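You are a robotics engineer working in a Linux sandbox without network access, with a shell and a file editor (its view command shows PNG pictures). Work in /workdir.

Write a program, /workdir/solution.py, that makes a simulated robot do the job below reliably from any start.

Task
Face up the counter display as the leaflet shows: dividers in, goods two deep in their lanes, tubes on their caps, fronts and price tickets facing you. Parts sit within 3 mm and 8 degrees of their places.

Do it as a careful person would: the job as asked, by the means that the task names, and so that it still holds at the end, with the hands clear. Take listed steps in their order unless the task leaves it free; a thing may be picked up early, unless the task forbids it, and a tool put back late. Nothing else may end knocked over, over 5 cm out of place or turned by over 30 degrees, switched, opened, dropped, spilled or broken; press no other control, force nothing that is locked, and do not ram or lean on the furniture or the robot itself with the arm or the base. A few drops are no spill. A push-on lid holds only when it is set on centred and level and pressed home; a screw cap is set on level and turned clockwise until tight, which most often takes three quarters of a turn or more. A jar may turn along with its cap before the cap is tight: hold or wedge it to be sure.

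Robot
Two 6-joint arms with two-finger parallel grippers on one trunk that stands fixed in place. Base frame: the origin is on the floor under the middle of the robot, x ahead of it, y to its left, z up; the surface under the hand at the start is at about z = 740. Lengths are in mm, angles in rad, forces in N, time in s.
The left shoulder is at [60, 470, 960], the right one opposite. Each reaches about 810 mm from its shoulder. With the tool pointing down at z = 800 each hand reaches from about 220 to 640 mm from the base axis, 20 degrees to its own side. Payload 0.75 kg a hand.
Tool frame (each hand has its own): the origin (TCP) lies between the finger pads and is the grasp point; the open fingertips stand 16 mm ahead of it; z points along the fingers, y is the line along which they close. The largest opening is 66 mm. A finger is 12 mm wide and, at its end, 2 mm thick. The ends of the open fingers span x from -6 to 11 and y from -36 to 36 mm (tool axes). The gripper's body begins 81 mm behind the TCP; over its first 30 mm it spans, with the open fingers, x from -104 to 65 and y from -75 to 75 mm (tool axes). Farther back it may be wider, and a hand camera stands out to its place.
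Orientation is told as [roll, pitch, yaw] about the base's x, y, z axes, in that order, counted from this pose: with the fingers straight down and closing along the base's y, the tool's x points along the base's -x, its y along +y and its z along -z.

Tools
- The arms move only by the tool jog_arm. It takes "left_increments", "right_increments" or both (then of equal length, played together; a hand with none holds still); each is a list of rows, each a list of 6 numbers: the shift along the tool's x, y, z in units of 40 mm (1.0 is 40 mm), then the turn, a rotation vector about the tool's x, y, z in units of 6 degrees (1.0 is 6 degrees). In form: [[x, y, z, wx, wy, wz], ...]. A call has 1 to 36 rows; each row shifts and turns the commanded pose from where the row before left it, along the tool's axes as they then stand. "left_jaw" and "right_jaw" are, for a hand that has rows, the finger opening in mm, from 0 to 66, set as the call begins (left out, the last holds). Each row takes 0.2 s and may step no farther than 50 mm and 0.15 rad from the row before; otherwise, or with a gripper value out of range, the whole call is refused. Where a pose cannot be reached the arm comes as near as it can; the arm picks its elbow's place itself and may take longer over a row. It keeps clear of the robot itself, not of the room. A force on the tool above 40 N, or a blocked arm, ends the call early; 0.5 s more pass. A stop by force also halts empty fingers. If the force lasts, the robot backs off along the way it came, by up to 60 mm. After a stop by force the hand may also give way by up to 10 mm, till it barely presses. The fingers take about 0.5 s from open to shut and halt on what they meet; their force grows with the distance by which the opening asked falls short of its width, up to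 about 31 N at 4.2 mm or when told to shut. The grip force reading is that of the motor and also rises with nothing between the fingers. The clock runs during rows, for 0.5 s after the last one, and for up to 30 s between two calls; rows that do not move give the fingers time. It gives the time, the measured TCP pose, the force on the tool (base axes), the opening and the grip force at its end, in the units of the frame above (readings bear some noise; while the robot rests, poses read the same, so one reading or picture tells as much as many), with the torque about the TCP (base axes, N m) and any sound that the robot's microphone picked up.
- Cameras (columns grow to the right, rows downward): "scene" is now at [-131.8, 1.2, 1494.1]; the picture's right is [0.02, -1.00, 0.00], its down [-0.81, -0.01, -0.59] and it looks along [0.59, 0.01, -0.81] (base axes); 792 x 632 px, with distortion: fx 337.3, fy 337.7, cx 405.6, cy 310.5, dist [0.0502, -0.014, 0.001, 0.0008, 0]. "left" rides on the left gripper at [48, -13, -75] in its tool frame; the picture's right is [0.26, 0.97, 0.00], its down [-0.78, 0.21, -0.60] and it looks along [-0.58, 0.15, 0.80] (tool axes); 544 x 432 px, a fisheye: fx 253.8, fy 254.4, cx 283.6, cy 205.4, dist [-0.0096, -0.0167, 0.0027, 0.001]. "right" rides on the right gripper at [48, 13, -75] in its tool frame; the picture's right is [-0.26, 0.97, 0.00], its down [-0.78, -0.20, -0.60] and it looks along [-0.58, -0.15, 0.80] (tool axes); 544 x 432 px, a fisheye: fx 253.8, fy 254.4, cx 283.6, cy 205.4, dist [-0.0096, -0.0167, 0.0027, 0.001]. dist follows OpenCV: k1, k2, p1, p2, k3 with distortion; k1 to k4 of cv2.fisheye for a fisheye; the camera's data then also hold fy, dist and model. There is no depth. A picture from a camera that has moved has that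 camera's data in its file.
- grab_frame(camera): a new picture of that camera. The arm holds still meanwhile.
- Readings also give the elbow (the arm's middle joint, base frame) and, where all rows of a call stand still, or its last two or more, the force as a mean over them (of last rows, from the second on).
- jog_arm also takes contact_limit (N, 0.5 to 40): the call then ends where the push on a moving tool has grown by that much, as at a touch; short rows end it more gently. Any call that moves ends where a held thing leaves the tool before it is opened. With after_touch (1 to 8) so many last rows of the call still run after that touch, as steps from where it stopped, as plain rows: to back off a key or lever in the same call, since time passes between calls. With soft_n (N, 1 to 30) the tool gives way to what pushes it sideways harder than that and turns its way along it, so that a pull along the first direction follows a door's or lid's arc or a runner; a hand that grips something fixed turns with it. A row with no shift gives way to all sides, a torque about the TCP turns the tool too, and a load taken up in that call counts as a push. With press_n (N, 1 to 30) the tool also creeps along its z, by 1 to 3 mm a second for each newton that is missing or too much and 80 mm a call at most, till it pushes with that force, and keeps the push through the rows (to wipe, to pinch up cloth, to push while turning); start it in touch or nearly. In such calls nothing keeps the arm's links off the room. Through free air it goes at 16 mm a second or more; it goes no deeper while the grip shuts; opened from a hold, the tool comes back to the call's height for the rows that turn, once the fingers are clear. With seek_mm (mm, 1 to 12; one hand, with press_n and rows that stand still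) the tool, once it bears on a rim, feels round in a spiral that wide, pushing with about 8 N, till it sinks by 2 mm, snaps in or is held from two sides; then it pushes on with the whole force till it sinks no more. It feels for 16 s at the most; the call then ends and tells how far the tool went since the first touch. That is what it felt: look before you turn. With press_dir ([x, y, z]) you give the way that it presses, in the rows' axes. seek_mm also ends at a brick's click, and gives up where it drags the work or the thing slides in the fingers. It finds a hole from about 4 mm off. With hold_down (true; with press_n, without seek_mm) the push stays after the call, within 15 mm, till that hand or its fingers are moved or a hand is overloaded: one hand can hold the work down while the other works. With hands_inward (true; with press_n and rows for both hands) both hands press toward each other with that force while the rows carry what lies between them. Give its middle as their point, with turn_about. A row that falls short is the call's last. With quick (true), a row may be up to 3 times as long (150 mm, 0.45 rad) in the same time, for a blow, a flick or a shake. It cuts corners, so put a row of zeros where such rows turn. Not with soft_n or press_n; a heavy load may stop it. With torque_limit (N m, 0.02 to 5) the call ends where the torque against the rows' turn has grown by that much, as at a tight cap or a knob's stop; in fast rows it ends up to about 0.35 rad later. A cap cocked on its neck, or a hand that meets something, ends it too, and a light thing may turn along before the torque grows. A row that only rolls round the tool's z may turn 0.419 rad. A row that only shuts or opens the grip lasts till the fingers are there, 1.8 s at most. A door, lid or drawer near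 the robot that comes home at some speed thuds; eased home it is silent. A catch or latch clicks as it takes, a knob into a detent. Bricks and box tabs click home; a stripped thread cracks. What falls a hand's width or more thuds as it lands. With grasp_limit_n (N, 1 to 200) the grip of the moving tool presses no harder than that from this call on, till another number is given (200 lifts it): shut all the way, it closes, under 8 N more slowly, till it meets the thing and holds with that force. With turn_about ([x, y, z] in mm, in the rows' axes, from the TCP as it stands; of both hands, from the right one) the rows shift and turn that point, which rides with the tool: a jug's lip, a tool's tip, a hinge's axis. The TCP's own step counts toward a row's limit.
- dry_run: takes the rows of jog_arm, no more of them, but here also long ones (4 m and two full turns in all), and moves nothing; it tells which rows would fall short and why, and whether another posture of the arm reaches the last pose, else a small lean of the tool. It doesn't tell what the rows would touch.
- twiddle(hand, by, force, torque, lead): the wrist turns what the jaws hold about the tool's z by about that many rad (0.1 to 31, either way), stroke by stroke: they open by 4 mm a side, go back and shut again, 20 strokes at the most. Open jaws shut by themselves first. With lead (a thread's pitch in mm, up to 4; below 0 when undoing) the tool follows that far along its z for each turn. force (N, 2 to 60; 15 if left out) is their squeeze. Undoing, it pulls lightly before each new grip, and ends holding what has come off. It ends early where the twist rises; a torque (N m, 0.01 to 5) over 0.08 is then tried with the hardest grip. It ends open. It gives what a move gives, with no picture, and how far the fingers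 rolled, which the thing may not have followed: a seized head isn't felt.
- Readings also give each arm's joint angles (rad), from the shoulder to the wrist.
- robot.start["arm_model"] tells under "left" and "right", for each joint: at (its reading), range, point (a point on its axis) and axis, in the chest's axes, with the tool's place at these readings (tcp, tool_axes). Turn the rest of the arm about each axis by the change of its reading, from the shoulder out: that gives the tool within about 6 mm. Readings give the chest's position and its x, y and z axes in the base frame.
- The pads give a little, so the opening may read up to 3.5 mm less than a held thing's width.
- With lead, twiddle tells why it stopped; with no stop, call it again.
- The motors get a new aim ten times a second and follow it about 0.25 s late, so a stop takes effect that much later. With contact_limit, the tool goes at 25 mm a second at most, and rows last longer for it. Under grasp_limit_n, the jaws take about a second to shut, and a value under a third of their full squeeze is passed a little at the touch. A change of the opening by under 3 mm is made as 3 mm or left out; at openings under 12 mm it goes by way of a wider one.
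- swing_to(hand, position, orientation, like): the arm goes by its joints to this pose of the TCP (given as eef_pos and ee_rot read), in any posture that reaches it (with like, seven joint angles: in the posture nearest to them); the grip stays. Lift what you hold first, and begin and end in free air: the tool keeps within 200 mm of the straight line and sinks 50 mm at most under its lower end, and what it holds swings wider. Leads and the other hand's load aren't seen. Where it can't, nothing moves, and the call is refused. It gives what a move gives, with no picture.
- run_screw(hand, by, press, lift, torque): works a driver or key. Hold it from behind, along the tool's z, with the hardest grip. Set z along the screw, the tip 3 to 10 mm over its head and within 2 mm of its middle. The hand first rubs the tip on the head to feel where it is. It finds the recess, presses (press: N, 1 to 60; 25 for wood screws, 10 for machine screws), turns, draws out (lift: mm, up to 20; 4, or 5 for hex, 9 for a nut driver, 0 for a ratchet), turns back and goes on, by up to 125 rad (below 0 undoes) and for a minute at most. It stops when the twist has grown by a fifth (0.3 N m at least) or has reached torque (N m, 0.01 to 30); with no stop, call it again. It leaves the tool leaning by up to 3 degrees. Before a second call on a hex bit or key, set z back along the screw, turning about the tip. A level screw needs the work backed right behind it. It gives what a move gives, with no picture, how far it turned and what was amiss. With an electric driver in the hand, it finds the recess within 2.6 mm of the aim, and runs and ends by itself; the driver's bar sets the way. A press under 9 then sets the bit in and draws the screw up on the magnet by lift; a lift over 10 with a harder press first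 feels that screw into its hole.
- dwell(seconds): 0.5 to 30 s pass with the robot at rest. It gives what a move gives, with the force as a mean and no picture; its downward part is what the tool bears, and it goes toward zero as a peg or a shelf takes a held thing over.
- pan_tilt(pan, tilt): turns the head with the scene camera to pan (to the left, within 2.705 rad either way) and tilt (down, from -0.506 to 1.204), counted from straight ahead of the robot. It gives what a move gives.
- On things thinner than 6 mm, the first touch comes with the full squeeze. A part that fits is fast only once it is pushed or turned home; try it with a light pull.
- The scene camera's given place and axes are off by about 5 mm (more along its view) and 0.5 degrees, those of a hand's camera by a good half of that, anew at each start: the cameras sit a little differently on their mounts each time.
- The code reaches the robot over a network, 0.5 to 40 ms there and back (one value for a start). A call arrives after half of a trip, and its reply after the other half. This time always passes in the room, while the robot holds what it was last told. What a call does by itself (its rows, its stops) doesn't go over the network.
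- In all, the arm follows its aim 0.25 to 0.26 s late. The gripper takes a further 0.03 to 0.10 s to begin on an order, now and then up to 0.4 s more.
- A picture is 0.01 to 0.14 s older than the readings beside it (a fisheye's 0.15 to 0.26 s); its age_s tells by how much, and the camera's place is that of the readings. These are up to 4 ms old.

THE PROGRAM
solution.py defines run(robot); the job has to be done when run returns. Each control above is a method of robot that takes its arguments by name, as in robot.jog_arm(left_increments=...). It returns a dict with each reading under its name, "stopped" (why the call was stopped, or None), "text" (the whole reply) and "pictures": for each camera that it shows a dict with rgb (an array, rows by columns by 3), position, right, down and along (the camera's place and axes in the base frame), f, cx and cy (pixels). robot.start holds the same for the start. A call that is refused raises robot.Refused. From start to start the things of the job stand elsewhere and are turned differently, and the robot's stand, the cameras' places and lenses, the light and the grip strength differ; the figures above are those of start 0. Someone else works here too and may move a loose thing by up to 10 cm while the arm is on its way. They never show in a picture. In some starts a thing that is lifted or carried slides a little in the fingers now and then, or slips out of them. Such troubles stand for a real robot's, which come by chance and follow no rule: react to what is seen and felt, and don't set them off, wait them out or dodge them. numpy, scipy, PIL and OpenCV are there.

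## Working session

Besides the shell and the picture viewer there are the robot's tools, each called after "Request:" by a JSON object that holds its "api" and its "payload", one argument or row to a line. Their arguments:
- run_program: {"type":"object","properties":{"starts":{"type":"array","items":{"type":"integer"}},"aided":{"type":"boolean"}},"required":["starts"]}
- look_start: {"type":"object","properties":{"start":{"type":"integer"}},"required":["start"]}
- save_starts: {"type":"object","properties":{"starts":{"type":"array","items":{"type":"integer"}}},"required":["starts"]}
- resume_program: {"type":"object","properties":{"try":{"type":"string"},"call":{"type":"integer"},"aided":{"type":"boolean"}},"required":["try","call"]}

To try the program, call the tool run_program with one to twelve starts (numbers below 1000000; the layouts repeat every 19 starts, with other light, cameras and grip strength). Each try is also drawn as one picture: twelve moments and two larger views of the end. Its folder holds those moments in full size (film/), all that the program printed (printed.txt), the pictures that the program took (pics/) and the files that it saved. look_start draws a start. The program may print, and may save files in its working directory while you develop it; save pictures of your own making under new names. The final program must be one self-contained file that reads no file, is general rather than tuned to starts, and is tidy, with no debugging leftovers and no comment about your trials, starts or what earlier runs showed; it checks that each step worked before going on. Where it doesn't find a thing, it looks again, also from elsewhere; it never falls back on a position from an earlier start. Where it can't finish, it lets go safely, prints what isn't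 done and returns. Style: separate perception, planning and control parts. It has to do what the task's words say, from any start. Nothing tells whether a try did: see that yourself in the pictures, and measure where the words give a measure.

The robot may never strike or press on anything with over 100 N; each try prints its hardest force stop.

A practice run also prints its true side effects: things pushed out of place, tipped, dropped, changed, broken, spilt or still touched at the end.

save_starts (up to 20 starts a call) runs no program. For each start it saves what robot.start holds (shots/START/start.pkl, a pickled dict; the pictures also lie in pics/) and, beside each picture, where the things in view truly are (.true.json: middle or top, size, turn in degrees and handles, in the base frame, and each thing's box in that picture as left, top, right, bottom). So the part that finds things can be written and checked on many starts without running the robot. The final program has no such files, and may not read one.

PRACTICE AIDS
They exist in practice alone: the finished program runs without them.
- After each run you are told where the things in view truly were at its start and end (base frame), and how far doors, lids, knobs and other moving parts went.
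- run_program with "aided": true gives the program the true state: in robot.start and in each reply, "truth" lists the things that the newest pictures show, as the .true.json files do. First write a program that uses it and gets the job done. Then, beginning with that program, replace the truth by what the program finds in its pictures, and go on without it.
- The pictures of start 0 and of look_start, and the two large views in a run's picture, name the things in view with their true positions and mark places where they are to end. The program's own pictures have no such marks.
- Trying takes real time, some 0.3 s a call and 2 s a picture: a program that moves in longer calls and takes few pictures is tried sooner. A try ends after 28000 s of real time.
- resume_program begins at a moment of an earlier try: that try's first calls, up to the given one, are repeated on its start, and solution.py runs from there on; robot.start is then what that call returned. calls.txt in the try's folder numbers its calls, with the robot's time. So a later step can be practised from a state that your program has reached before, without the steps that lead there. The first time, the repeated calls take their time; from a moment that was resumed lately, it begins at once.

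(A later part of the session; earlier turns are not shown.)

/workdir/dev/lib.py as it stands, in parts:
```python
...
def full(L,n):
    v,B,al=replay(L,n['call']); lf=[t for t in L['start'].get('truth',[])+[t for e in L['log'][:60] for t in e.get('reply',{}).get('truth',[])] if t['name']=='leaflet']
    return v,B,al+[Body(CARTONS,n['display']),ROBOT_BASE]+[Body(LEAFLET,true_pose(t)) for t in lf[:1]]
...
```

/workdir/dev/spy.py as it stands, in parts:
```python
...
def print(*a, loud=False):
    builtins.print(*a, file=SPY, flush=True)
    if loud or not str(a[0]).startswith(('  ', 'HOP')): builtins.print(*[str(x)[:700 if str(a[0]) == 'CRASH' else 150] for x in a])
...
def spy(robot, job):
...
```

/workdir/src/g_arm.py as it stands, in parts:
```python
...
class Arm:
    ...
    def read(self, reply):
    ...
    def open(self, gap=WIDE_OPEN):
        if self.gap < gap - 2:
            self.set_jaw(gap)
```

```bash
cd /workdir && cat > dev/an33.py <<'EOF'
import glob,re,collections,sys,numpy as np
S=collections.defaultdict(list)
for f in sorted(glob.glob('/workdir/runs/0[12]*/spy.txt')):
    run=f.split('/')[-2]
    if run[:3] in ('025','026') or run[:3]<'017': continue
    for b in open(f).read().split('HOP #')[1:]:
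        m=re.match(r'(\d+) t=\d+ (\w+) (tube|serum box) .* ([lr]) h *(\d+) tilt +(\d+) az +(\d+)',b)
        if not m: continue
        h=int(m[5]); top={'white':170,'orange':190,'navy':200,'green':135}[m[2]]
        ty='box' if m[2]=='green' else 'crimp' if h>top else 'crimpside' if h>top-15 else 'body'
        hold=re.search(r'holds: gap ([\d.]+).*grip ([\d.]+)',b); slip='left the tool' in b
        if not hold and not slip: continue
        ih=re.findall(r'in hand (\S+) (\S+) (\S+)\|(\S+) (\S+) (\S+)',b); ih=np.array(ih[-1],float) if ih else np.full(6,np.nan)
        S[m[2],ty].append((run,int(m[1]),slip,bool(hold),float(hold[1]) if hold else np.nan,float(hold[2]) if hold else np.nan,ih,int(m[6])))
for k,v in sorted(S.items()):
    z=np.array([np.hypot(e[6][0],e[6][2]) for e in v]); print(k,len(v),'slips',sum(e[2] for e in v),'gap %.1f'%np.nanmean([e[4] for e in v]),'slide q50 %.1f q90 %.1f max %.1f'%tuple(np.nanpercentile(z,[50,90,100])),[(e[0][:3]+e[0][9:],e[1],'late' if e[3] else 'lift',e[7]) for e in v if e[2]])
print([(e[0][:3]+e[0][9:],e[4],e[5],e[7]) for e in S['white','crimp']])
EOF
python dev/an33.py
```

```text
('green', 'box') 153 slips 2 gap 46.7 slide q50 1.2 q90 3.8 max 20.8 [('0205', 453, 'lift', 62), ('02234', 390, 'late', 0)]
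('navy', 'body') 98 slips 2 gap 49.0 slide q50 1.5 q90 3.2 max 8.1 [('0180', 670, 'late', 56), ('02764', 400, 'late', 56)]
('navy', 'crimp') 48 slips 0 gap 6.6 slide q50 1.2 q90 2.7 max 5.3 []
('navy', 'crimpside') 37 slips 1 gap 7.0 slide q50 1.6 q90 4.1 max 6.1 [('0184', 731, 'lift', 62)]
('orange', 'body') 80 slips 1 gap 44.9 slide q50 1.3 q90 2.9 max 8.0 [('02453', 794, 'late', 68)]
('orange', 'crimp') 36 slips 0 gap 6.9 slide q50 1.4 q90 2.5 max 3.8 []
('orange', 'crimpside') 49 slips 1 gap 6.9 slide q50 1.7 q90 4.9 max 9.9 [('0175', 727, 'lift', 86)]
('white', 'body') 98 slips 0 gap 45.9 slide q50 1.4 q90 2.5 max 14.5 []
('white', 'crimp') 77 slips 4 gap 7.6 slide q50 1.2 q90 2.3 max 6.1 [('02764', 842, 'lift', 0), ('02764', 926, 'lift', 0), ('02769', 277, 'lift', 12), ('02769', 292, 'lift', 0)]
('white', 'crimpside') 14 slips 1 gap 7.1 slide q50 1.6 q90 2.1 max 6.8 [('02769', 261, 'lift', 38)]
[('0170', 8.1, 31.2, 0), ('0172', 7.6, 21.8, 0), ('0172', 8.2, 22.2, 25), ('0172', 6.8, 22.1, 25), ('0172', 7.2, 22.1, 25), ('0175', 7.4, 33.1, 0), ('0175', 7.4, 32.7, 25), ('0180', 7.3, 30.9, 0), ('0180', 7.7, 31.1, 0), ('0182', 7.5, 21.9, 0), ('0182', 7.9, 22.0, 25), ('0182', 7.3, 22.0, 25), ('0182', 8.2, 22.0, 0), ('0182', 8.1, 22.4, 25), ('0182', 7.9, 22.5, 25), ('0183', 8.5, 32.8, 0), ('0185', 8.5, 32.2, 0), ('0185', 7.2, 32.8, 25), ('0201', 7.8, 20.8, 0), ('0201', 7.8, 21.0, 0), ('0203', 8.8, 33.0, 0), ('0204', 7.1, 33.3, 0), ('0205', 7.5, 33.1, 0), ('0205', 6.9, 33.3, 25), ('0206', 8.0, 33.2, 0), ('0206', 7.3, 33.2, 0), ('02127', 7.0, 24.8, 25), ('02128', 6.8, 22.2, 25), ('02128', 8.8, 22.3, 25), ('02129', 7.6, 32.7, 0), ('02231', 7.9, 32.8, 0), ('02231', 8.2, 32.8, 0), ('02231', 6.8, 33.1, 25), ('02232', 8.2, 31.2, 0), ('02233', 8.4, 33.3, 25), ('02234', 7.8, 26.2, 12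), ('02234', 7.5, 25.8, 25), ('02236', 8.2, 33.0, 0), ('02236', 7.2, 33.1, 25), ('02237', 7.8, 32.3, 25), ('02238', 7.7, 30.8, 0), ('02245', 7.4, 28.9, 0), ('02453', 7.0, 32.7, 25), ('02453', 8.1, 33.0, 25), ('02454', 7.8, 29.8, 12), ('02454', 8.4, 30.1, 25), ('02454', 6.5, 29.7, 25), ('02454', 6.8, 30.1, 25), ('02455', 8.1, 27.4, 0), ('02455', 6.8, 26.8, 25), ('02456', 6.9, 25.9, 25), ('02456', 7.0, 26.1, 25), ('02456', 7.2, 26.0, 25), ('02456', 7.2, 26.1, 12), ('02458', 7.9, 33.1, 0), ('02458', 7.6, 33.1, 0), ('02459', 8.1, 23.6, 0), ('02459', 9.0, 23.7, 25), ('02459', 6.4, 24.0, 25), ('02460', 8.8, 22.4, 0), ('02762', 7.5, 27.9, 0), ('02762', 7.1, 27.5, 25), ('02763', 7.5, 33.2, 0), ('02763', 7.2, 33.6, 0), ('02764', nan, nan, 0), ('02764', 8.6, 30.2, 12), ('02764', nan, nan, 0), ('02764', 8.0, 30.0, 12), ('02765', 8.0, 23.9, 25), ('02766', 7.5, 32.7, 25), ('02767', 7.6, 33.2, 0), ('02768', 7.0, 26.0, 25), ('02769', nan, nan, 12), ('02769', nan, nan, 0), ('02769', 7.6, 33.1, 12), ('02769', 8.1, 32.9, 0), ('02769', 7.3, 32.6, 25)]
```

```bash
cd /workdir && for s in 66 67; do echo == $s; grep -v "^  #" runs/027_start$s/spy.txt | grep -A6 "HOP.*back of lane [24]\|HOP.*front of lane [24]" | grep "HOP.*lane [24]\|PLACED\|NO WATCH\|touch" | cut -c1-150;  grep "^    back of lane [24]" runs/027_start$s/spy.txt; done
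```

```text
== 66
HOP #234 t=490 green serum box    [ 409. -468.] -> back of lane 4   ( 194 -120    0) r h116 tilt 25 az   0 lift 30 tw 0 lean 0 cost 9.3
  touch: pressure 1.2 -> 3.9 in 1, height -1.3 off 1.3 0.0
  touch: pressure 1.2 -> 3.5 in 1, height -1.8 off -0.9 -1.2
  touch: pressure -2.5 -> 5.0 in 2, height -1.5 off -2.2 -0.2
  PLACED believed -2.5 1.1 0.0 0/0 true -2.7 1.0 -0.5 0/0
HOP #281 t=586 green serum box    [ 547. -215.] -> back of lane 4   ( 194 -120    0) r h116 tilt 25 az   0 lift 30 tw 0 lean 0 cost 0.9
  touch: pressure 0.7 -> 3.3 in 1, height -1.4 off -0.4 -1.0
  PLACED believed 0.4 -0.7 -0.0 -0/0 true 0.3 -1.0 -0.5 0/0
HOP #414 t=921 navy tube          [ 589. -370.] -> back of lane 2   ( 194   40    0) r h 80 tilt 62 az   0 lift 30 tw 0 lean 0 cost 23.6
  touch: pressure 3.7 -> 6.7 in 1, height -1.0 off 0.0 0.1
  PLACED believed -1.0 1.0 -0.0 -0/0 true -2.3 0.0 0.0 1/0
HOP #455 t=1031 green serum box    [290. 156.] -> front of lane 4  ( 137 -120    0) r h116 tilt 38 az   0 lift 30 tw 0 lean 0 cost 5.7
  touch: pressure 2.3 -> 5.1 in 1, height -1.3 off 1.1 0.2
  PLACED believed 0.7 0.3 -0.0 -0/0 true 0.2 0.0 -0.5 0/0
HOP #489 t=1112 navy tube          [431. 318.] -> front of lane 2  ( 137   40    0) l h 92 tilt 62 az 165 lift 30 tw 0 lean 0 cost 5.9
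  touch: pressure -0.2 -> 3.8 in 1, height -0.1 off 0.8 -0.3
  PLACED believed 1.8 -0.1 -0.0 1/0 true 2.6 0.0 0.0 0/0
HOP #524 t=1197 navy tube          [494. -56.] -> front of lane 2  ( 137   40    0) r h 92 tilt 62 az   0 lift 30 tw 0 lean 0 cost 0.8
  touch: pressure 1.2 -> 5.3 in 1, height 0.0 off -0.3 -0.1
  PLACED believed 1.3 -0.1 -0.0 -1/0 true 1.6 -0.0 0.0 -1/0
    back of lane 2 believed -1.3 0.6 -0.1 -0/0 true -2.3 0.0 0.0 1/0
    back of lane 4 believed 0.3 -0.5 -0.3 0/0 true 0.3 -1.0 -0.5 0/0
    back of lane 2 believed -2.8 0.3 -0.0 1/0 true -2.3 0.0 0.0 1/0
    back of lane 4 believed -0.3 -0.7 -0.4 -0/0 true 0.3 -1.0 -0.5 0/0
    back of lane 2 believed -3.0 0.4 -0.0 1/0 true -2.3 0.0 0.0 1/0
    back of lane 4 believed -0.3 -0.7 -0.4 -0/0 true 0.3 -1.0 -0.5 0/0
    back of lane 2 believed -2.9 0.4 -0.0 1/0 true -2.3 0.0 0.0 1/0
    back of lane 4 believed -0.3 -0.7 -0.4 -0/0 true 0.3 -1.0 -0.5 0/0
== 67
HOP #275 t=596 navy tube          [430. 457.] -> back of lane 2   ( 194   40    0) l h 92 tilt 68 az 150 lift 30 tw 0 lean 0 cost 10.9
  touch: pressure 4.1 -> 8.6 in 1, height 0.5 off 1.5 -0.6
  touch: pressure 0.6 -> 5.5 in 1, height 0.7 off 0.1 -1.1
  PLACED believed 0.9 -1.5 -0.0 -0/0 true 1.7 -1.0 0.0 0/0
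HOP #323 t=689 navy tube          [601. -10.] -> back of lane 2   ( 194   40    0) r h 92 tilt 68 az  15 lift 30 tw 0 lean 0 cost 5.8
  touch: pressure -1.3 -> 3.2 in 1, height 0.4 off -0.0 0.4
  PLACED believed 2.5 0.1 -0.0 -1/0 true 2.7 0.0 0.0 1/0
HOP #355 t=755 navy tube          [602.  -8.] -> back of lane 2   ( 194   40    0) r h 92 tilt 68 az  15 lift 30 tw 0 lean 0 cost 6.0
  touch: pressure 7.8 -> 12.2 in 1, height 0.4 off -0.3 0.2
  PLACED believed 0.5 0.1 -0.0 -0/0 true 0.7 0.0 0.0 1/0
HOP #477 t=1021 green serum box    [ 673. -410.] -> back of lane 4   ( 194 -120    0) r h116 tilt 62 az  90 lift 30 tw 0 lean 0 cost 3.1
  touch: pressure 0.2 -> 3.6 in 1, height -0.5 off -1.1 -0.2
  PLACED believed -1.4 -0.4 -0.0 0/0 true -2.7 0.0 -0.5 0/0
HOP #655 t=1432 green serum box    [339.  17.] -> front of lane 4  ( 137 -120    0) r h116 tilt 25 az   0 lift 30 tw 0 lean 0 cost 10.3
  touch: pressure 1.4 -> 4.1 in 1, height -1.3 off 0.1 -0.0
  PLACED believed 0.4 0.1 -0.0 0/0 true 0.2 0.0 -0.5 0/0
HOP #823 t=1824 navy tube          [ 452. -370.] -> front of lane 2  ( 137   40    0) r h 80 tilt 62 az   0 lift 30 tw 0 lean 0 cost 19.0
  touch: pressure 3.7 -> 7.5 in 1, height -0.1 off 0.9 -0.4
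  PLACED believed 1.2 -0.5 -0.0 -1/0 true 1.6 0.0 0.0 0/0
    back of lane 2 believed 0.5 -0.0 0.0 0/0 true 0.7 0.0 0.0 1/0
    back of lane 4 believed -1.8 0.3 -0.0 -0/0 true -2.7 0.0 -0.5 0/0
    back of lane 2 believed 0.6 0.4 -0.0 1/0 true 0.7 0.0 0.0 1/0
    back of lane 4 believed -2.7 0.3 -0.2 -0/0 true -2.7 0.0 -0.5 0/0
```

```bash
cd /workdir && cat dev/an18.py | head -30; cat > dev/an34.py <<'EOF'
import glob,re,collections,sys,numpy as np
# final true errors of goods, and believed-vs-true
E=[];B=[]
for f in sorted(glob.glob('/workdir/runs/02[0-9]*/spy.txt')):
    t=open(f).read(); run=f.split('/')[-2]
    if 'CHECK step 4' not in t: continue
    last=t.split('CHECK step 4')[-1]
    for m in re.finditer(r'(back|front) of lane (\d) believed (\S+) (\S+) (\S+) (\S+)/(\S+) true (\S+) (\S+) (\S+) (\S+)/',last):
        b=np.array([m[3],m[4]],float); tr=np.array([m[8],m[9]],float); E.append((run,m[1],m[2],b,tr,float(m[11])))
d=np.array([np.linalg.norm(e[4]) for e in E]); print(len(E),np.percentile(d,[50,90,99,100]))
for e in E:
    if np.linalg.norm(e[4])>2.25 or abs(e[5])>4: print(e)
for row in ('back','front'):
    for lane in '1234':
        r=np.array([e[4]-e[3] for e in E if e[1]==row and e[2]==lane]); print(row,lane,r.mean(0).round(2),r.std(0).round(2))
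EOF
python dev/an34.py
```

```text
import re,sys,glob
for f in sorted(glob.glob('/workdir/runs/%s_start*/spy.txt'%sys.argv[1])):
    print('==',f.split('/')[-2]); hist={}
    for h in open(f).read().split('HOP ')[1:]:
        L=h.split('\n'); m=re.search(r'-> ((?:back|front) of lane \d).*\) ([lr]) h *(\d+) tilt *(\d+) az *(\d+)',L[0])
        for l in L:
            p=re.search(r'PLACED believed (\S+) (\S+) \S+ (\S+)/',l)
            if m and p: hist.setdefault(m.group(1),[]).append('%s h%s t%s a%s n%d (%s %s %s)'%(*m.groups()[1:],h.count('touch:'),*p.groups()))
            p=re.search(r'((?:back|front) of lane \d) believed (\S+) (\S+) \S+ (\S+)/',l)
            if p: hist.setdefault(p.group(1),[]).append('[%s %s %s]'%p.groups()[1:])
    for k in sorted(hist): print(' ',k[0]+k[-1],' '.join(hist[k]))
240 [1.16619038 1.97230829 2.51629511 2.7       ]
('020_start1', 'front', '2', array([ 2.3, -0.3]), array([2.6, 0. ]), 0.0)
('021_start27', 'back', '1', array([1.9, 0.3]), array([2.7, 0. ]), 1.0)
('022_start31', 'back', '2', array([0.7, 0.5]), array([1.7, 1.1]), 5.0)
('027_start62', 'back', '3', array([-0.6,  1.7]), array([-1.3,  2. ]), 0.0)
('027_start65', 'back', '2', array([-0.5,  0.3]), array([0.7, 1.1]), 5.0)
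('027_start66', 'back', '2', array([-2.9,  0.4]), array([-2.3,  0. ]), 1.0)
('027_start67', 'back', '4', array([-2.7,  0.3]), array([-2.7,  0. ]), 0.0)
back 1 [ 0.45 -0.14] [0.59 0.39]
back 2 [0.71 0.07] [0.5  0.35]
back 3 [-0.12  0.07] [0.41 0.39]
back 4 [0.26 0.09] [0.32 0.4 ]
front 1 [ 0.31 -0.07] [0.37 0.43]
front 2 [0.34 0.17] [0.41 0.3 ]
front 3 [0.03 0.1 ] [0.26 0.34]
front 4 [-0.14 -0.06] [0.29 0.29]
```

```bash
cd /workdir && cat > dev/an35.py <<'EOF'
import glob,re,collections,sys,numpy as np
np.set_printoptions(precision=2,suppress=True)
R=collections.defaultdict(list)
for f in sorted(glob.glob('/workdir/runs/02[0-9]*/spy.txt')):
    t=open(f).read(); run=f.split('/')[-2]
    if 'CHECK step 4' not in t: continue
    cur={}; step=0; place=None; H=collections.defaultdict(dict)
    for l in t.split('\n'):
        m=re.match(r'HOP.*-> ((?:back|front) of lane \d)?',l)
        if m: place=m[1]
        m=re.match(r'  PLACED believed (\S+) (\S+) .*true (\S+) (\S+)',l)
        if m and place: H[place]={'put':np.array(m.groups(),float),'n':H[place].get('n',0)+1}
        m=re.match(r'  CHECK step (\d)',l)
        if m: step=int(m[1])
        m=re.match(r'    ((?:back|front) of lane \d) believed (\S+) (\S+) .*true (\S+) (\S+)',l)
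        if m: H[m[1]]['end' if step==4 else 'check']=np.array(m.groups()[1:],float)
    for p,h in H.items():
        if all(k in h for k in ('put','check','end')): R[p].append((run,h))
for p in sorted(R):
    print(p,len(R[p]),'n %.2f'%np.mean([h['n'] for _,h in R[p]]),end=' ')
    for k in ('put','check','end'):
        e=np.array([h['end'][2:]-h[k][:2] for _,h in R[p]]); print('|',k,e.mean(0),e.std(0),end=' ')
    print()
al=[h for p in R for _,h in R[p]]
c=np.array([np.linalg.norm(h['check'][:2]) for h in al]); tr=np.array([np.linalg.norm(h['end'][2:]) for h in al])
for lo,hi in ((0,1),(1,1.4),(1.4,1.7),(1.7,2),(2,3)): m=(c>=lo)&(c<hi); print(lo,hi,m.sum(),np.sort(tr[m])[-6:])
EOF
python dev/an35.py
```

```text
back of lane 1 30 n 1.33 | put [0.4  0.05] [0.5 0.3] | check [ 0.17 -0.06] [0.41 0.4 ] | end [ 0.45 -0.14] [0.59 0.39] 
back of lane 2 30 n 1.37 | put [0.36 0.22] [0.44 0.42] | check [0.33 0.17] [0.48 0.34] | end [0.71 0.07] [0.5  0.35] 
back of lane 3 30 n 1.17 | put [-0.29  0.37] [0.32 0.33] | check [-0.06  0.25] [0.3  0.31] | end [-0.12  0.07] [0.41 0.39] 
back of lane 4 30 n 1.17 | put [-0.55  0.15] [0.36 0.37] | check [-0.35  0.05] [0.32 0.38] | end [0.26 0.09] [0.32 0.4 ] 
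front of lane 1 30 n 1.47 | put [ 0.1  -0.04] [0.49 0.46] | check [ 0.09 -0.22] [0.49 0.4 ] | end [ 0.31 -0.07] [0.37 0.43] 
front of lane 2 30 n 1.47 | put [0.32 0.12] [0.5  0.35] | check [0.19 0.12] [0.44 0.33] | end [0.34 0.17] [0.41 0.3 ] 
front of lane 3 30 n 1.70 | put [-0.09  0.19] [0.34 0.35] | check [-0.13  0.14] [0.4  0.34] | end [0.03 0.1 ] [0.26 0.34] 
front of lane 4 30 n 1.13 | put [-0.21 -0.01] [0.32 0.32] | check [-0.09 -0.05] [0.34 0.3 ] | end [-0.14 -0.06] [0.29 0.29] 
0 1 123 [1.4  1.6  1.7  1.7  1.7  1.97]
1 1.4 68 [1.89 1.97 1.97 2.09 2.09 2.21]
1.4 1.7 31 [2.02 2.02 2.02 2.15 2.3  2.7 ]
1.7 2 12 [1.89 2.04 2.04 2.09 2.39 2.7 ]
2 3 6 [1.6  1.7  2.02 2.09 2.12 2.6 ]
```

```bash
cd /workdir && sed -n '/HOP #167 /,/HOP #203 /p' runs/027_start64/spy.txt | cut -c1-175; sed -n '/HOP #614 /,/HOP #671 /p' runs/027_start64/spy.txt | cut -c1-175
```

```text
HOP #167 t=391 green serum box    [ 552. -423.] -> back of lane 4   ( 194 -120    0) r h116 tilt 12 az  90 lift 30 tw 0 lean 0 cost 1.0
  #169 s d 0.0/0.0 [D89]  0.5s
  #170 r d 0.6/0.1 [D84 *gsb93] err 0.5 0.3 0.5 yaw 0.2 tilt 0/0.2 at 194.5 -122.7 30.0 0.9s
  #172 r d 0.5/0.1 [D84 *gsb92] err 0.5 0.3 0.4 yaw 0.2 tilt 0/0.2 at 194.5 -122.7 29.9 1.6s
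  holds: gap 42.6 (width 44.0) grip 30.3
  NO WATCHER
  #179 r d 0.3/0.0 [D86 *gsb30] err 1.2 -2.9 24.8 yaw -0.1 tilt 0/0.4 at 195.4 -129.8 136.3 in hand -0.4 -0.0 0.9|0.0 -0.1 -0.0 2.5s
  #181 r d 0.4/0.1 [D92 *gsb30] err 1.7 -1.8 23.9 yaw -0.1 tilt 0/1.2 at 196.9 -117.7 53.4 in hand -0.4 -0.0 0.9|0.0 -0.1 -0.0 3.0s
  touch: pressure 12.9 -> 36.0 in 1, height 19.7 off 8.4 2.7
  NO WATCHER
  #188 r d 0.6/0.1 [D84 *gsb44] err 2.3 0.2 8.2 yaw -0.2 tilt 2/1.0 at 195.7 -129.7 135.7 in hand -1.1 -0.8 13.1|-0.1 -0.6 -0.1 1.7s
  #190 r d 0.4/0.1 [D87 *gsb43] err 2.1 -0.2 7.4 yaw 0.1 tilt 2/0.2 at 193.1 -117.2 40.9 in hand -1.2 -0.9 13.3|-0.1 -0.7 -0.2 1.0s
  touch: pressure 4.4 -> 15.5 in 1, height 7.0 off 3.0 1.4
  #196 r d 0.2/0.0 [D89 *gsb69] err 1.4 -0.8 0.0 yaw 0.3 tilt 1/0.8 at 195.1 -118.5 33.5 in hand -3.2 -0.8 20.6|0.0 -0.7 -0.2 0.7s
  touch: pressure 0.7 -> 4.9 in 1, height 0.2 off 0.6 -0.4
  #200 r d 0.2/0.1 [D86 *gsb95] err 1.3 -0.3 0.5 yaw 0.6 tilt 0/0.2 at 191.3 -119.3 30.0 1.1s
  #202 r d 0.3/0.0 [D84 *gsb83] err 1.3 -0.3 0.5 yaw 0.6 tilt 0/0.2 at 191.3 -119.3 30.0 2.6s
  TROUBLE #203 the right hand is held up by something
Trying anew, for the right hand is held up by something.
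HOP #203 t=469 green serum box    [ 549. -420.] -> back of lane 4   ( 194 -120    0) r h116 tilt  0 az  90 lift 30 tw 0 lean 0 cost 1.1
HOP #614 t=1477 orange tube        [438.   7.] -> front of lane 1  ( 137  120    0) r h191 tilt 25 az  90 lift 30 tw 0 lean 0 cost 4.9
  #619 s d 0.0/0.0 [D85 *ot99]  0.6s
  #620 r d 1.4/0.1 [D96 *ot46] err -0.3 1.0 -0.0 yaw -1.5 tilt 0/0.2 at 82.0 307.8 -0.0 1.2s
  #622 r d 0.4/0.0 [D89 *ot49] err 0.0 0.4 -0.0 yaw 0.5 tilt 0/0.2 at 82.3 307.1 -0.0 1.4s
  holds: gap 7.0 (width 6.0) grip 29.6
  watcher far 300 az -25 elev 35 across 0.74
  #632 r d 0.8/0.2 [D82] err -3.9 1.6 1.4 yaw 0.0 tilt 3/0.1 at 137.1 97.6 133.4 in hand 1.1 0.0 -0.3|-0.2 0.5 0.4 1.8s
  #633 l d 0.7/0.1 [D84 *ot70 ld44 wt25] err -3.6 0.5 0.2 yaw 0.1 tilt 3/0.7 at 137.5 95.4 132.2 in hand 0.6 0.1 0.7|-0.2 -0.1 0.2 4.3s
  #635 r d 0.3/0.1 [D91] err -3.9 0.4 0.5 yaw 0.3 tilt 3/0.1 at 137.0 120.3 41.5 in hand 0.6 0.1 0.6|-0.2 -0.1 0.2 2.6s
  #636 l d 0.5/0.1 [D83 *ot70 wt26] err -3.7 1.1 0.5 yaw 0.3 tilt 3/0.2 at 137.4 121.5 41.5 in hand 0.8 0.1 0.7|-0.3 0.2 0.1 4.7s
  #640 r d 0.1/0.0 [D88] err -2.9 1.2 0.1 yaw 0.1 tilt 3/0.5 at 137.9 121.3 34.1 in hand 0.8 0.1 0.7|-0.3 0.2 0.1 0.8s
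  #641 l d 0.2/0.0 [D83 *ot72 wt26] err -3.8 1.4 0.2 yaw 0.2 tilt 3/0.5 at 138.0 121.6 34.2 in hand 0.9 0.1 0.6|-0.3 0.2 0.0 5.7s
  touch: pressure 0.9 -> 6.0 in 1, height 1.0 off 1.2 2.0
  #651 r d 0.1/0.0 [D90] err -3.2 1.0 0.3 yaw -0.2 tilt 3/0.4 at 138.4 120.9 33.4 in hand 0.9 0.1 0.6|-0.3 0.2 -0.0 1.0s
  #652 l d 0.2/0.0 [D82 *ot75 wt26] err -3.2 0.9 0.3 yaw -0.1 tilt 3/0.5 at 138.5 120.8 33.3 in hand 0.8 0.2 0.6|-0.3 0.3 -0.1 3.5s
  touch: pressure 2.7 -> 7.6 in 1, height 0.8 off 2.1 1.2
  #657 r d 0.1/0.0 [D89] err -2.2 1.3 -0.1 yaw -0.0 tilt 3/0.5 at 138.6 120.2 33.9 in hand 0.8 0.2 0.6|-0.3 0.2 -0.1 2.4s
  #658 l d 0.2/0.0 [D84 *ot81 wt29] err -2.1 0.9 -0.1 yaw 0.0 tilt 3/0.7 at 138.8 119.4 33.9 in hand 0.8 0.2 0.6|-0.3 -0.0 -0.2 2.5s
  #662 r d 0.2/0.0 [D90] err -1.3 0.4 0.5 yaw 0.6 tilt 2/0.6 at 138.4 120.9 34.5 in hand 0.8 0.2 0.6|-0.3 -0.0 -0.2 2.7s
  #663 l d 0.1/0.0 [D83 *ot80 wt25] err -2.3 0.5 0.4 yaw 0.6 tilt 2/0.7 at 138.6 120.9 34.4 in hand 0.9 0.2 0.8|-0.3 -0.1 -0.3 3.7s
  touch: pressure 1.5 -> 6.3 in 1, height 0.8 off 1.7 0.8
  #667 r d 0.2/0.1 [D83 *ot36] err -4.9 1.8 -0.0 yaw 0.0 tilt 0/0.3 at 138.5 120.8 30.0 1.7s
  #668 l d 0.1/0.0 [D84 *ot85 wt28] err -0.4 0.1 -0.0 yaw 0.7 tilt 0/0.3 at 143.0 119.1 30.0 2.8s
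  #670 r d 0.5/0.1 [D82 *ot60] err 0.1 -0.1 -0.0 yaw 0.3 tilt 0/0.3 at 143.5 118.9 30.0 0.9s
  #671 l d 0.1/0.0 [D83 *ot90 wt28] err 0.2 -0.1 -0.0 yaw 0.4 tilt 0/0.3 at 143.5 118.9 30.0 2.3s
  PLACED believed 6.7 -1.1 -0.0 0/0 true 6.6 -1.0 0.0 0/0
HOP #671 t=1595 orange tube        [ 500. -182.] -> front of lane 1  ( 137  120    0) r h 92 tilt 62 az   0 lift 30 tw 0 lean 0 cost 1.1
```

```bash
cd /workdir && grep -B14 "TROUBLE #203" runs/027_start67/spy.txt | cut -c1-175; grep -A3 "TROUBLE #203" runs/027_start67/spy.txt | cut -c1-175;  grep -B12 -A3 "TROUBLE #146" runs/027_start68/spy.txt | cut -c1-175
```

```text
  #169 l d 0.2/0.0 [D93] err 0.7 0.4 0.0 yaw -0.2 tilt 1/0.3 at 168.8 79.3 34.5 in hand -4.3 0.0 3.5|0.2 7.0 0.4 0.8s
  #170 r d 0.3/0.0 [D70 *ld54] err 0.3 0.4 -2.7 yaw -0.1 tilt 1/3.4 at 169.9 79.3 31.8 in hand -7.2 -0.0 4.9|0.2 10.3 0.3 1.4s
  #179 l d 0.1/0.0 [D93] err -0.2 -0.4 -3.1 yaw -0.1 tilt 1/2.4 at 168.8 79.1 33.5 in hand -7.2 -0.0 4.9|0.2 10.3 0.3 1.2s
  #180 r d 0.1/0.0 [D70 *ld39 wt50] err 0.1 -0.4 -2.7 yaw -0.1 tilt 1/2.4 at 169.1 79.1 33.8 in hand -6.8 -0.0 4.8|0.2 10.3 0.3 0.8s
  watcher far 265 az 4 elev 42 across 0.74
  #189 l d 1.7/0.3 [D99 *ld84] err 0.1 -2.3 3.5 yaw 0.1 tilt 2/0.4 at -70.8 3.6 74.0 in hand -7.0 -0.4 5.2|0.1 10.1 0.2 0.4s
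  #190 r d 2.1/0.5 [D85 *ld81] err 0.1 -0.1 1.0 yaw 0.0 tilt 2/1.9 at -70.6 6.8 71.5 in hand -9.4 -0.2 6.2|0.2 8.0 0.3 0.8s
  #192 l d 1.2/0.2 [D100 *ld98] err -0.3 0.7 1.3 yaw -0.3 tilt 1/0.3 at -76.4 -19.2 10.8 in hand -9.6 -0.2 6.0|0.2 7.9 0.3 0.4s
  #193 r d 0.1/0.1 [D84 *ld54] err -0.3 0.5 0.8 yaw -0.3 tilt 1/0.3 at -76.4 -19.4 10.3 in hand -9.7 -0.2 6.4|0.2 8.0 0.3 2.5s
  touch: pressure 0.5 -> 5.0 in 1, height 0.6 off 1.0 -0.7
  #198 l d 0.3/0.1 [D99 *ld95] err 0.5 -0.1 0.8 yaw -0.1 tilt 0/0.0 at -74.5 -22.1 0.3 0.9s
  #199 r d 0.3/0.1 [D87 *ld89] err 0.4 -0.1 0.8 yaw -0.1 tilt 0/0.0 at -74.6 -22.1 0.3 0.6s
  #201 l d 0.2/0.0 [D98 *ld96] err 0.4 -0.1 0.8 yaw -0.1 tilt 0/0.0 at -74.6 -22.1 0.3 0.4s
  #202 r d 0.2/0.0 [D86 *ld90] err 0.3 -0.1 0.8 yaw -0.1 tilt 0/0.0 at -74.7 -22.1 0.3 1.6s
  TROUBLE #203 the left arm cannot follow a straight line there
  TROUBLE #203 the left arm cannot follow a straight line there
Trying anew, for the left arm cannot follow a straight line there.
HOP #203 t=430 lane divider       [332. -72.] -> groove 1         ( 168   80    0) l h 47 tilt 42 az   0 lift 30 tw 0 lean 0 cost 3.4
  #210 s d 0.0/0.0 [D93 *ld100]  1.4s
  PLACED believed 0.0 -0.5 -0.6 0/0 true -1.0 0.0 -0.5 0/0
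HOP #116 t=259 lane divider       [ 411. -284.] -> spot             ( -71 -231  -98) r h 47 tilt 15 az   0 lift 30 tw 0 lean 0 cost 7.4
  #123 s d 0.0/0.0 [D91]  0.7s
  #124 r d 0.5/0.1 [D68 *ld74 wt45] err -0.6 -0.2 0.2 yaw 0.4 tilt 0/0.0 at 3.4 -228.2 -0.3 1.2s
  #126 r d 0.4/0.1 [D68 *ld57 wt42] err -0.6 -0.2 0.1 yaw 0.4 tilt 0/0.0 at 3.4 -228.2 -0.4 1.1s
  holds: gap 2.8 (width 3.8) grip 26.4
  watcher far 301 az -29 elev 36 across 0.75
  #137 r d 0.9/0.2 [D78 *ld40] err -0.8 -3.2 22.2 yaw -0.4 tilt 1/0.5 at -69.1 -217.3 79.7 in hand 0.5 0.2 0.3|-0.6 0.5 -0.0 0.4s
  #138 l d 1.0/0.2 [D77 *ld11] err -0.8 -3.2 22.2 yaw -0.4 tilt 1/0.5 at -69.0 -217.3 79.8 in hand 0.5 0.2 0.3|-0.6 0.5 -0.0 1.1s
  #140 r d 0.6/0.1 [D77 *ld25] err 1.1 -3.5 21.3 yaw -0.1 tilt 4/0.8 at -65.6 -230.4 21.8 in hand 0.5 0.2 0.3|-0.6 0.5 -0.0 2.4s
  #141 l d 0.6/0.1 [D79 *ld13] err 0.1 -3.4 21.3 yaw -0.1 tilt 3/0.8 at -65.5 -230.4 21.8 in hand 0.5 0.2 0.3|-0.6 0.5 -0.0 1.2s
  touch: pressure 6.8 -> 14.9 in 1, height 3.8 off 3.4 2.0
  TROUBLE #146 the right arm did not get there
Trying anew, for the right arm did not get there.
HOP #146 t=340 lane divider       [ 340. -284.] -> groove 2         ( 168    0    0) r h 47 tilt 42 az   0 lift 30 tw 0 lean 0 cost 1.8
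  #151 s d 0.0/0.0 [D92 *ld67]  2.2s
```

```bash
cd /workdir && cat > dev/an36.py <<'EOF'
import glob,re,collections,sys,numpy as np
n=0
for f in sorted(glob.glob('/workdir/runs/02[0-9]*/spy.txt')):
    run=f.split('/')[-2]
    if run[:3] in ('025','026'): continue
    for b in open(f).read().split('HOP #')[1:]:
        n+=1
        rows=re.findall(r'#(\d+) ([lr]) d [^\n]*?\[([^\]]*)\] err (\S+) (\S+) (\S+) yaw[^\n]* at \S+ \S+ (\S+) in hand',b)
        if rows and max(abs(float(r[5])) for r in rows)>6:
            h=b.split('\n')[0]; print(run,re.sub(r' +',' ',h)[:95],'NOW' if 'NO WATCHER' in b else '', 'TROUBLE' if 'TROUBLE' in b else '')
            print('     ',' '.join('%s%s:%.0f@%.0f(%s)'%(r[0],r[1],float(r[5]),float(r[6]),(re.findall(r'\*\D+(\d+)',r[2]) or ['-'])[0]) for r in rows[:8]))
print(n)
EOF
python dev/an36.py; sed -n '/^def likely_steps/,/^def /p;/^def align/,/^def /p' src/c_vision.py
```

```text
020_start4 30 t=79 lane divider [282. 93.] -> groove 1 ( 168 80 0) l h 47 tilt 15 az 0 lift 30 tw 0 lean 0  
      44l:10@109(42) 45r:0@99(71) 47l:0@42(-) 48r:0@42(47) 54l:0@34(-) 55r:-0@33(55) 58l:-1@20(-) 59r:-1@20(87)
020_start4 133 t=298 lane divider [ 298. -153.] -> groove 3 ( 168 -80 0) l h 47 tilt 42 az 0 lift 30 tw 0   
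      151l:8@95(72) 152r:0@89(68) 157l:2@105(89) 158r:-0@104(64) 160l:-0@42(-) 161r:-0@42(30) 171l:-0@33(-) 172r:-0@33(43)
021_start28 108 t=233 lane divider [400. -97.] -> groove 1 ( 168 80 180) r h 47 tilt 30 az 180 lift 30 tw 0  
      121r:17@104(51) 122l:-0@88(68) 130r:1@78(98) 131l:1@78(71) 133r:1@12(95) 134l:0@12(50)
021_start28 656 t=1491 orange tube [ 287. -144.] -> front of lane 1 ( 137 120 0) l h184 tilt 62 az 90 lift   TROUBLE
      675l:6@111(-) 676r:2@106(85) 678l:2@47(-) 679r:0@46(84) 689l:-0@44(-) 690r:0@44(79) 701l:-0@52(-) 702r:0@52(79)
021_start30 32 t=83 lane divider [ 344. -108.] -> groove 3 ( 168 -80 0) r h 47 tilt 15 az 0 lift 30 tw 0 le  
      46r:-1@107(80) 47l:0@108(71) 49r:1@39(-) 50l:1@39(33) 54r:0@34(-) 55l:-5@29(52) 58r:-4@33(-) 59l:-9@30(41)
022_start31 103 t=242 lane divider [ 350. -405.] -> groove 1 ( 168 80 180) r h 47 tilt 30 az 180 lift 30 tw  
      122r:-1@106(90) 123l:-0@106(64) 125r:-1@50(-) 126l:-0@50(65) 129r:6@33(-) 130l:2@30(57) 139r:7@38(-) 140l:-1@30(58)
022_start34 136 t=307 white tube [638. -1.] -> spot ( 239 -447 40) r h164 tilt 62 az 90 lift 112 tw -18 lea NOW 
      148r:8@52(-) 150r:8@13(-)
022_start36 40 t=126 lane divider [313. 255.] -> groove 1 ( 168 80 0) l h 47 tilt 0 az 180 lift 30 tw 0 lea  
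      55l:2@110(77) 56r:1@110(51) 58l:0@41(-) 59r:-9@32(56) 65l:-8@34(-) 66r:-8@33(41) 69l:-8@17(-) 70r:-8@17(-)
022_start36 140 t=335 lane divider [294. -21.] -> groove 3 ( 168 -80 0) l h 47 tilt 42 az 0 lift 30 tw 0 le  
      158l:-0@98(84) 159r:0@99(55) 161l:-0@43(-) 162r:-12@32(49) 165l:-11@35(-) 166r:-14@33(58) 169l:-14@18(-) 170r:-14@18(-)
024_start53 102 t=234 lane divider [409. 75.] -> groove 3 ( 168 -80 0) l h 47 tilt 20 az 180 lift 30 tw 0 l  
      116l:17@108(29) 117r:16@107(51) 119l:16@43(-) 120r:-1@27(53) 129l:-1@32(-) 130r:-2@31(53) 132l:-2@33(-) 133r:-2@33(42)
024_start53 421 t=916 green serum box [ 357. -297.] -> back of lane 4 ( 194 -120 0) r h116 tilt 50 az 90 li  
      436r:8@123(34) 437l:-1@114(91) 442r:-1@67(87) 443l:-1@67(80) 445r:-1@13(97) 446l:-1@12(75)
024_start58 526 t=1186 white tube [461. 297.] -> front of lane 3 ( 137 -40 0) l h 92 tilt 62 az 150 lift 30  
      542l:17@112(-) 543r:1@96(78) 545l:1@44(-) 546r:2@45(65) 551l:1@32(-) 552r:1@32(64) 556l:2@33(-) 557r:2@33(63)
027_start64 167 t=391 green serum box [ 552. -423.] -> back of lane 4 ( 194 -120 0) r h116 tilt 12 az 90 li NOW TROUBLE
      179r:25@136(30) 181r:24@53(30) 188r:8@136(44) 190r:7@41(43) 196r:0@34(69)
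027_start64 400 t=939 navy tube [ 549. -259.] -> back of lane 2 ( 194 40 0) r h 92 tilt 56 az 150 lift 30 t  TROUBLE
      415r:29@116(-) 416l:28@115(46) 418r:29@59(-) 419l:28@59(25)
027_start64 713 t=1684 navy tube [573. 149.] -> spot ( 69 272 -86) l h 92 tilt 68 az 0 lift 30 tw 0 lean 0   
      729l:23@47(-) 730r:22@46(55) 732l:22@22(-) 733r:22@22(52)
027_start64 742 t=1756 navy tube [427. -32.] -> front of lane 2 ( 137 40 0) r h201 tilt 25 az 90 lift 30 tw  
      759r:6@134(-) 760l:1@129(82) 762r:1@41(-) 763l:0@40(77) 765r:1@33(-) 766l:1@33(77)
027_start64 863 t=2057 white tube [314. -34.] -> front of lane 3 ( 137 -40 0) r h171 tilt 12 az 90 lift 30   
      879r:7@140(-) 880l:-1@132(68) 882r:-1@41(-) 883l:-1@41(71) 886r:-0@33(-) 887l:-0@33(75) 892r:-0@34(-) 893l:-1@34(81)
027_start65 96 t=220 lane divider [492. 215.] -> groove 1 ( 168 80 180) l h 47 tilt 30 az 180 lift 30 tw 0   
      113l:14@104(19) 114r:2@91(67) 118l:2@95(79) 119r:1@95(70) 121l:0@42(-) 122r:0@42(35) 127l:0@33(-) 128r:0@33(53)
027_start68 77 t=176 lane divider [356. 49.] -> groove 1 ( 168 80 0) l h 47 tilt 42 az 0 lift 30 tw 0 lean   
      97l:-0@97(80) 98r:0@98(66) 100l:-0@37(-) 101r:-9@28(48) 104l:-9@35(-) 105r:-9@35(31) 108l:-9@20(-) 109r:-9@19(58)
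027_start68 116 t=259 lane divider [ 411. -284.] -> spot ( -71 -231 -98) r h 47 tilt 15 az 0 lift 30 tw 0 l  TROUBLE
      137r:22@80(40) 138l:22@80(11) 140r:21@22(25) 141l:21@22(13)
027_start68 634 t=1401 green serum box [ 545. -179.] -> front of lane 4 ( 137 -120 0) r h116 tilt 25 az 0 l  
      647r:7@131(19) 648l:0@125(86) 650r:-0@43(87) 651l:-0@43(61) 656r:-0@32(90) 657l:-0@32(62) 662r:-1@32(91) 663l:-1@32(61)
027_start68 742 t=1643 white tube [630. 236.] -> spot ( -66 77 114) l h171 tilt 25 az 90 lift 30 tw 0 lean   
      760l:0@78(-) 761r:1@79(58) 763l:6@11(-) 764r:2@7(57)
795
def likely_steps(view, edges, modes, count=4):
    """A few unlike mixes of some ways to move a body that lay its edges well on real ones, found by random trials."""
    body, keep = edges.body, slice(None, None, 1 + len(edges.points) // 200)
    steps = np.random.default_rng(0).uniform(-1, 1, (5000, 6)) @ modes.T
    poses = pose(Rotation.from_rotvec(steps[:, 3:]).as_matrix() @ body.local[:3, :3], body.local[:3, 3] + steps[:, :3])
    points = transform(body.pose @ inverse(body.local) @ poses, edges.points[keep])
    merit = edge_merit(view, view.pixels(points), edges.normals[keep], edges.steps[keep])
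    for _ in range(count):
        best = np.argmax(merit)
        merit[np.linalg.norm(points - points[best], axis=2).mean(1) < 3.5] = -np.inf
        yield steps[best]


@dataclass
class Fit:
    """What an alignment found: its unknowns, their covariance and how well each body fits."""
    x: np.ndarray
    covariance: np.ndarray
    support: dict
    count: dict


def align(sightings, place, covariance, search=0, doubts=(2.0, 1.0, 0.5, 0.2, 0.0)):
def align(sightings, place, covariance, search=0, doubts=(2.0, 1.0, 0.5, 0.2, 0.0)):
    """Fit unknowns x, of mean zero and the given covariance, so that the models' edges lie on the pictures'.

    sightings: (view, bodies to track, all bodies in that view) for each picture.
    place(x) sets the poses of the views and bodies. Each round looks for edges within so many standard
    deviations as its doubt says. With search, a shift of up to so many pixels is sought first.
    """
    prior, probe = np.linalg.inv(covariance), 1e-3 * np.sqrt(np.diag(covariance))
    x = np.zeros(len(prior))

    def across(values):
        place(values)
        return np.concatenate([np.sum(view.pixels(transform(e.body.pose, e.points)) * e.normals, 1) for view, e in sets])

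    for doubt in ((None,) if search else ()) + tuple(doubts):
        place(x)
        sets = [(view, expected_edges(view, body, bodies)) for view, tracked, bodies in sightings for body in tracked]
        ends = np.cumsum([len(e.points) for _, e in sets])[:-1]
        here = across(x)
        slopes = np.stack([(across(x + p * d) - here) / p for p, d in zip(probe, np.eye(len(x)))], 1)
        noise = np.concatenate([e.noise for _, e in sets])
        if doubt is None:
            reach = np.full(len(noise), 10.0)
            for view, _, _ in sightings:
                own = [e for v, e in sets if v is view]
                shift = best_shift(view, own, search)
                for edges in own:
                    edges.found, edges.weight = edges.pixels + shift, np.ones(len(edges.pixels))
        else:
            reach = 2 * noise + doubt * np.minimum(np.sqrt(np.sum(slopes @ covariance * slopes, 1)), 12)
            for (view, edges), part in zip(sets, np.split(reach, ends)):
                match_edges(view, edges, part)
        weight = np.concatenate([e.weight for _, e in sets])
        error = here - np.concatenate([np.sum(e.found * e.normals, 1) for _, e in sets])
        for width in (0.8, 0.6, 0.45, 0.35, 0.3):
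            trust = weight / (1 + (error / (width * reach)) ** 2) ** 2 / (0.6 * reach) ** 2
            information = slopes.T @ (slopes * trust[:, None]) + prior
            step = -np.linalg.solve(information, slopes.T @ (trust * error) + prior @ x)
            x, error = x + step, error + slopes @ step
    place(x)
    support, count = {}, {}
    for (_, edges), good in zip(sets, np.split(weight * (np.abs(error) < 1.2 * noise), ends)):
        support[edges.body] = support.get(edges.body, 0) + good.sum()
        count[edges.body] = count.get(edges.body, 0) + len(good)
    return Fit(x, np.linalg.inv(information), {b: support[b] / max(count[b], 1) for b in count}, count)
```

```bash
cd /workdir && export OMP_NUM_THREADS=1; python dev/q.py "
ims=[]
for run,c in (('027_start68',98),('027_start68',101),('027_start68',105),('022_start36',59),('022_start36',162),('027_start67',170)):
    L=load(run); v,B,al=replay(L,c); D=B[0]
    b=min([b for b in B if b.shape is DIVIDER.shape],key=lambda b:-b.pose[2,3]+0.2*np.linalg.norm((inverse(D.pose)@b.pose)[0,3]-168))
    im=show(v,[b],al,3); p=(v.pixels(b.centre[None])[0]*3).astype(int); p=np.clip(p,(260,190),(544*3-260,432*3-190))
    im=im[p[1]-190:p[1]+190,p[0]-260:p[0]+260].copy(); cv2.putText(im,run[-2:]+' '+str(c),(4,22),0,.7,(0,255,255),2); ims.append(im)
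tile(ims,'a.png',3)
"
```

```text
Traceback (most recent call last):
  File "/workdir/dev/q.py", line 1, in <module>
    import sys; exec(open('/workdir/dev/lib.py').read()); exec(sys.argv[1])
                                                          ~~~~^^^^^^^^^^^^^
  File "<string>", line 4, in <module>
  File "<string>", line 6, in load
FileNotFoundError: [Errno 2] No such file or directory: '/workdir/runs/022_start36/log.pkl'
```

View /workdir/v/a.png

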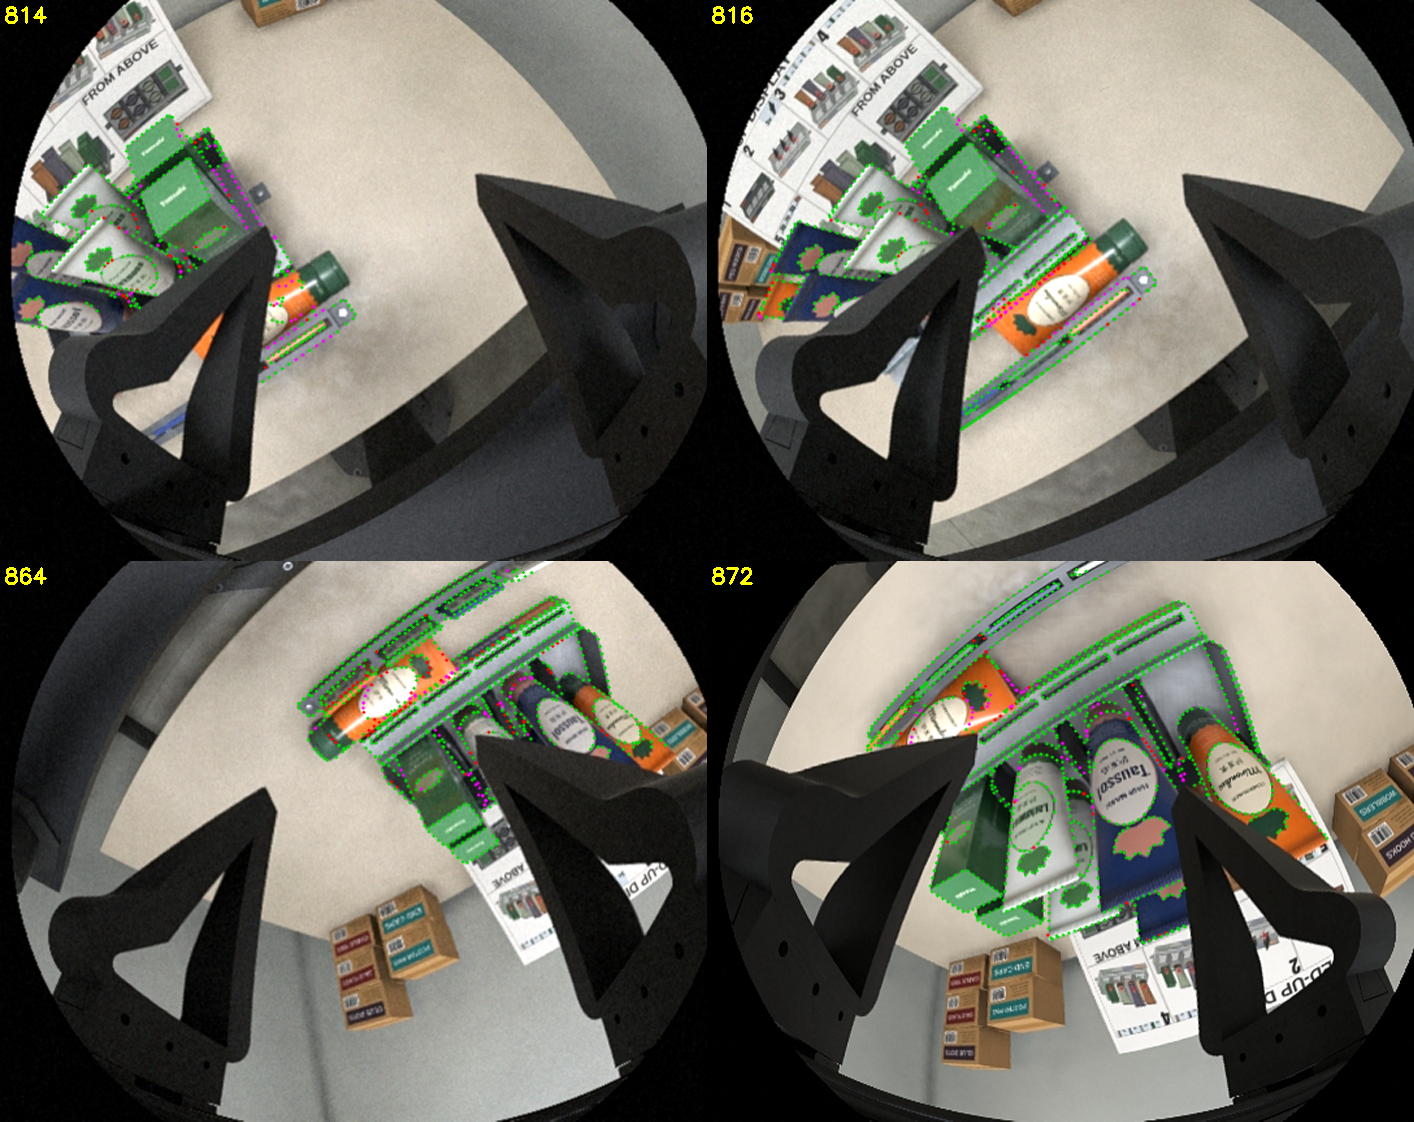

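```bash
cd /workdir && export OMP_NUM_THREADS=1; python dev/q.py "
ims=[]
for run,c in (('027_start68',98),('027_start68',101),('027_start68',105),('021_start30',55),('021_start30',59),('027_start67',170)):
    L=load(run); v,B,al=replay(L,c); D=B[0]
    b=min([b for b in B if b.shape is DIVIDER.shape],key=lambda b:-b.pose[2,3]+0.2*np.linalg.norm((inverse(D.pose)@b.pose)[0,3]-168))
    im=show(v,[b],al,3); p=(v.pixels(b.centre[None])[0]*3).astype(int); p=np.clip(p,(260,190),(544*3-260,432*3-190))
    im=im[p[1]-190:p[1]+190,p[0]-260:p[0]+260].copy(); cv2.putText(im,run[-2:]+' '+str(c),(4,22),0,.7,(0,255,255),2); ims.append(im)
tile(ims,'a.png',3)
" && echo ok
```

```text
ok
```

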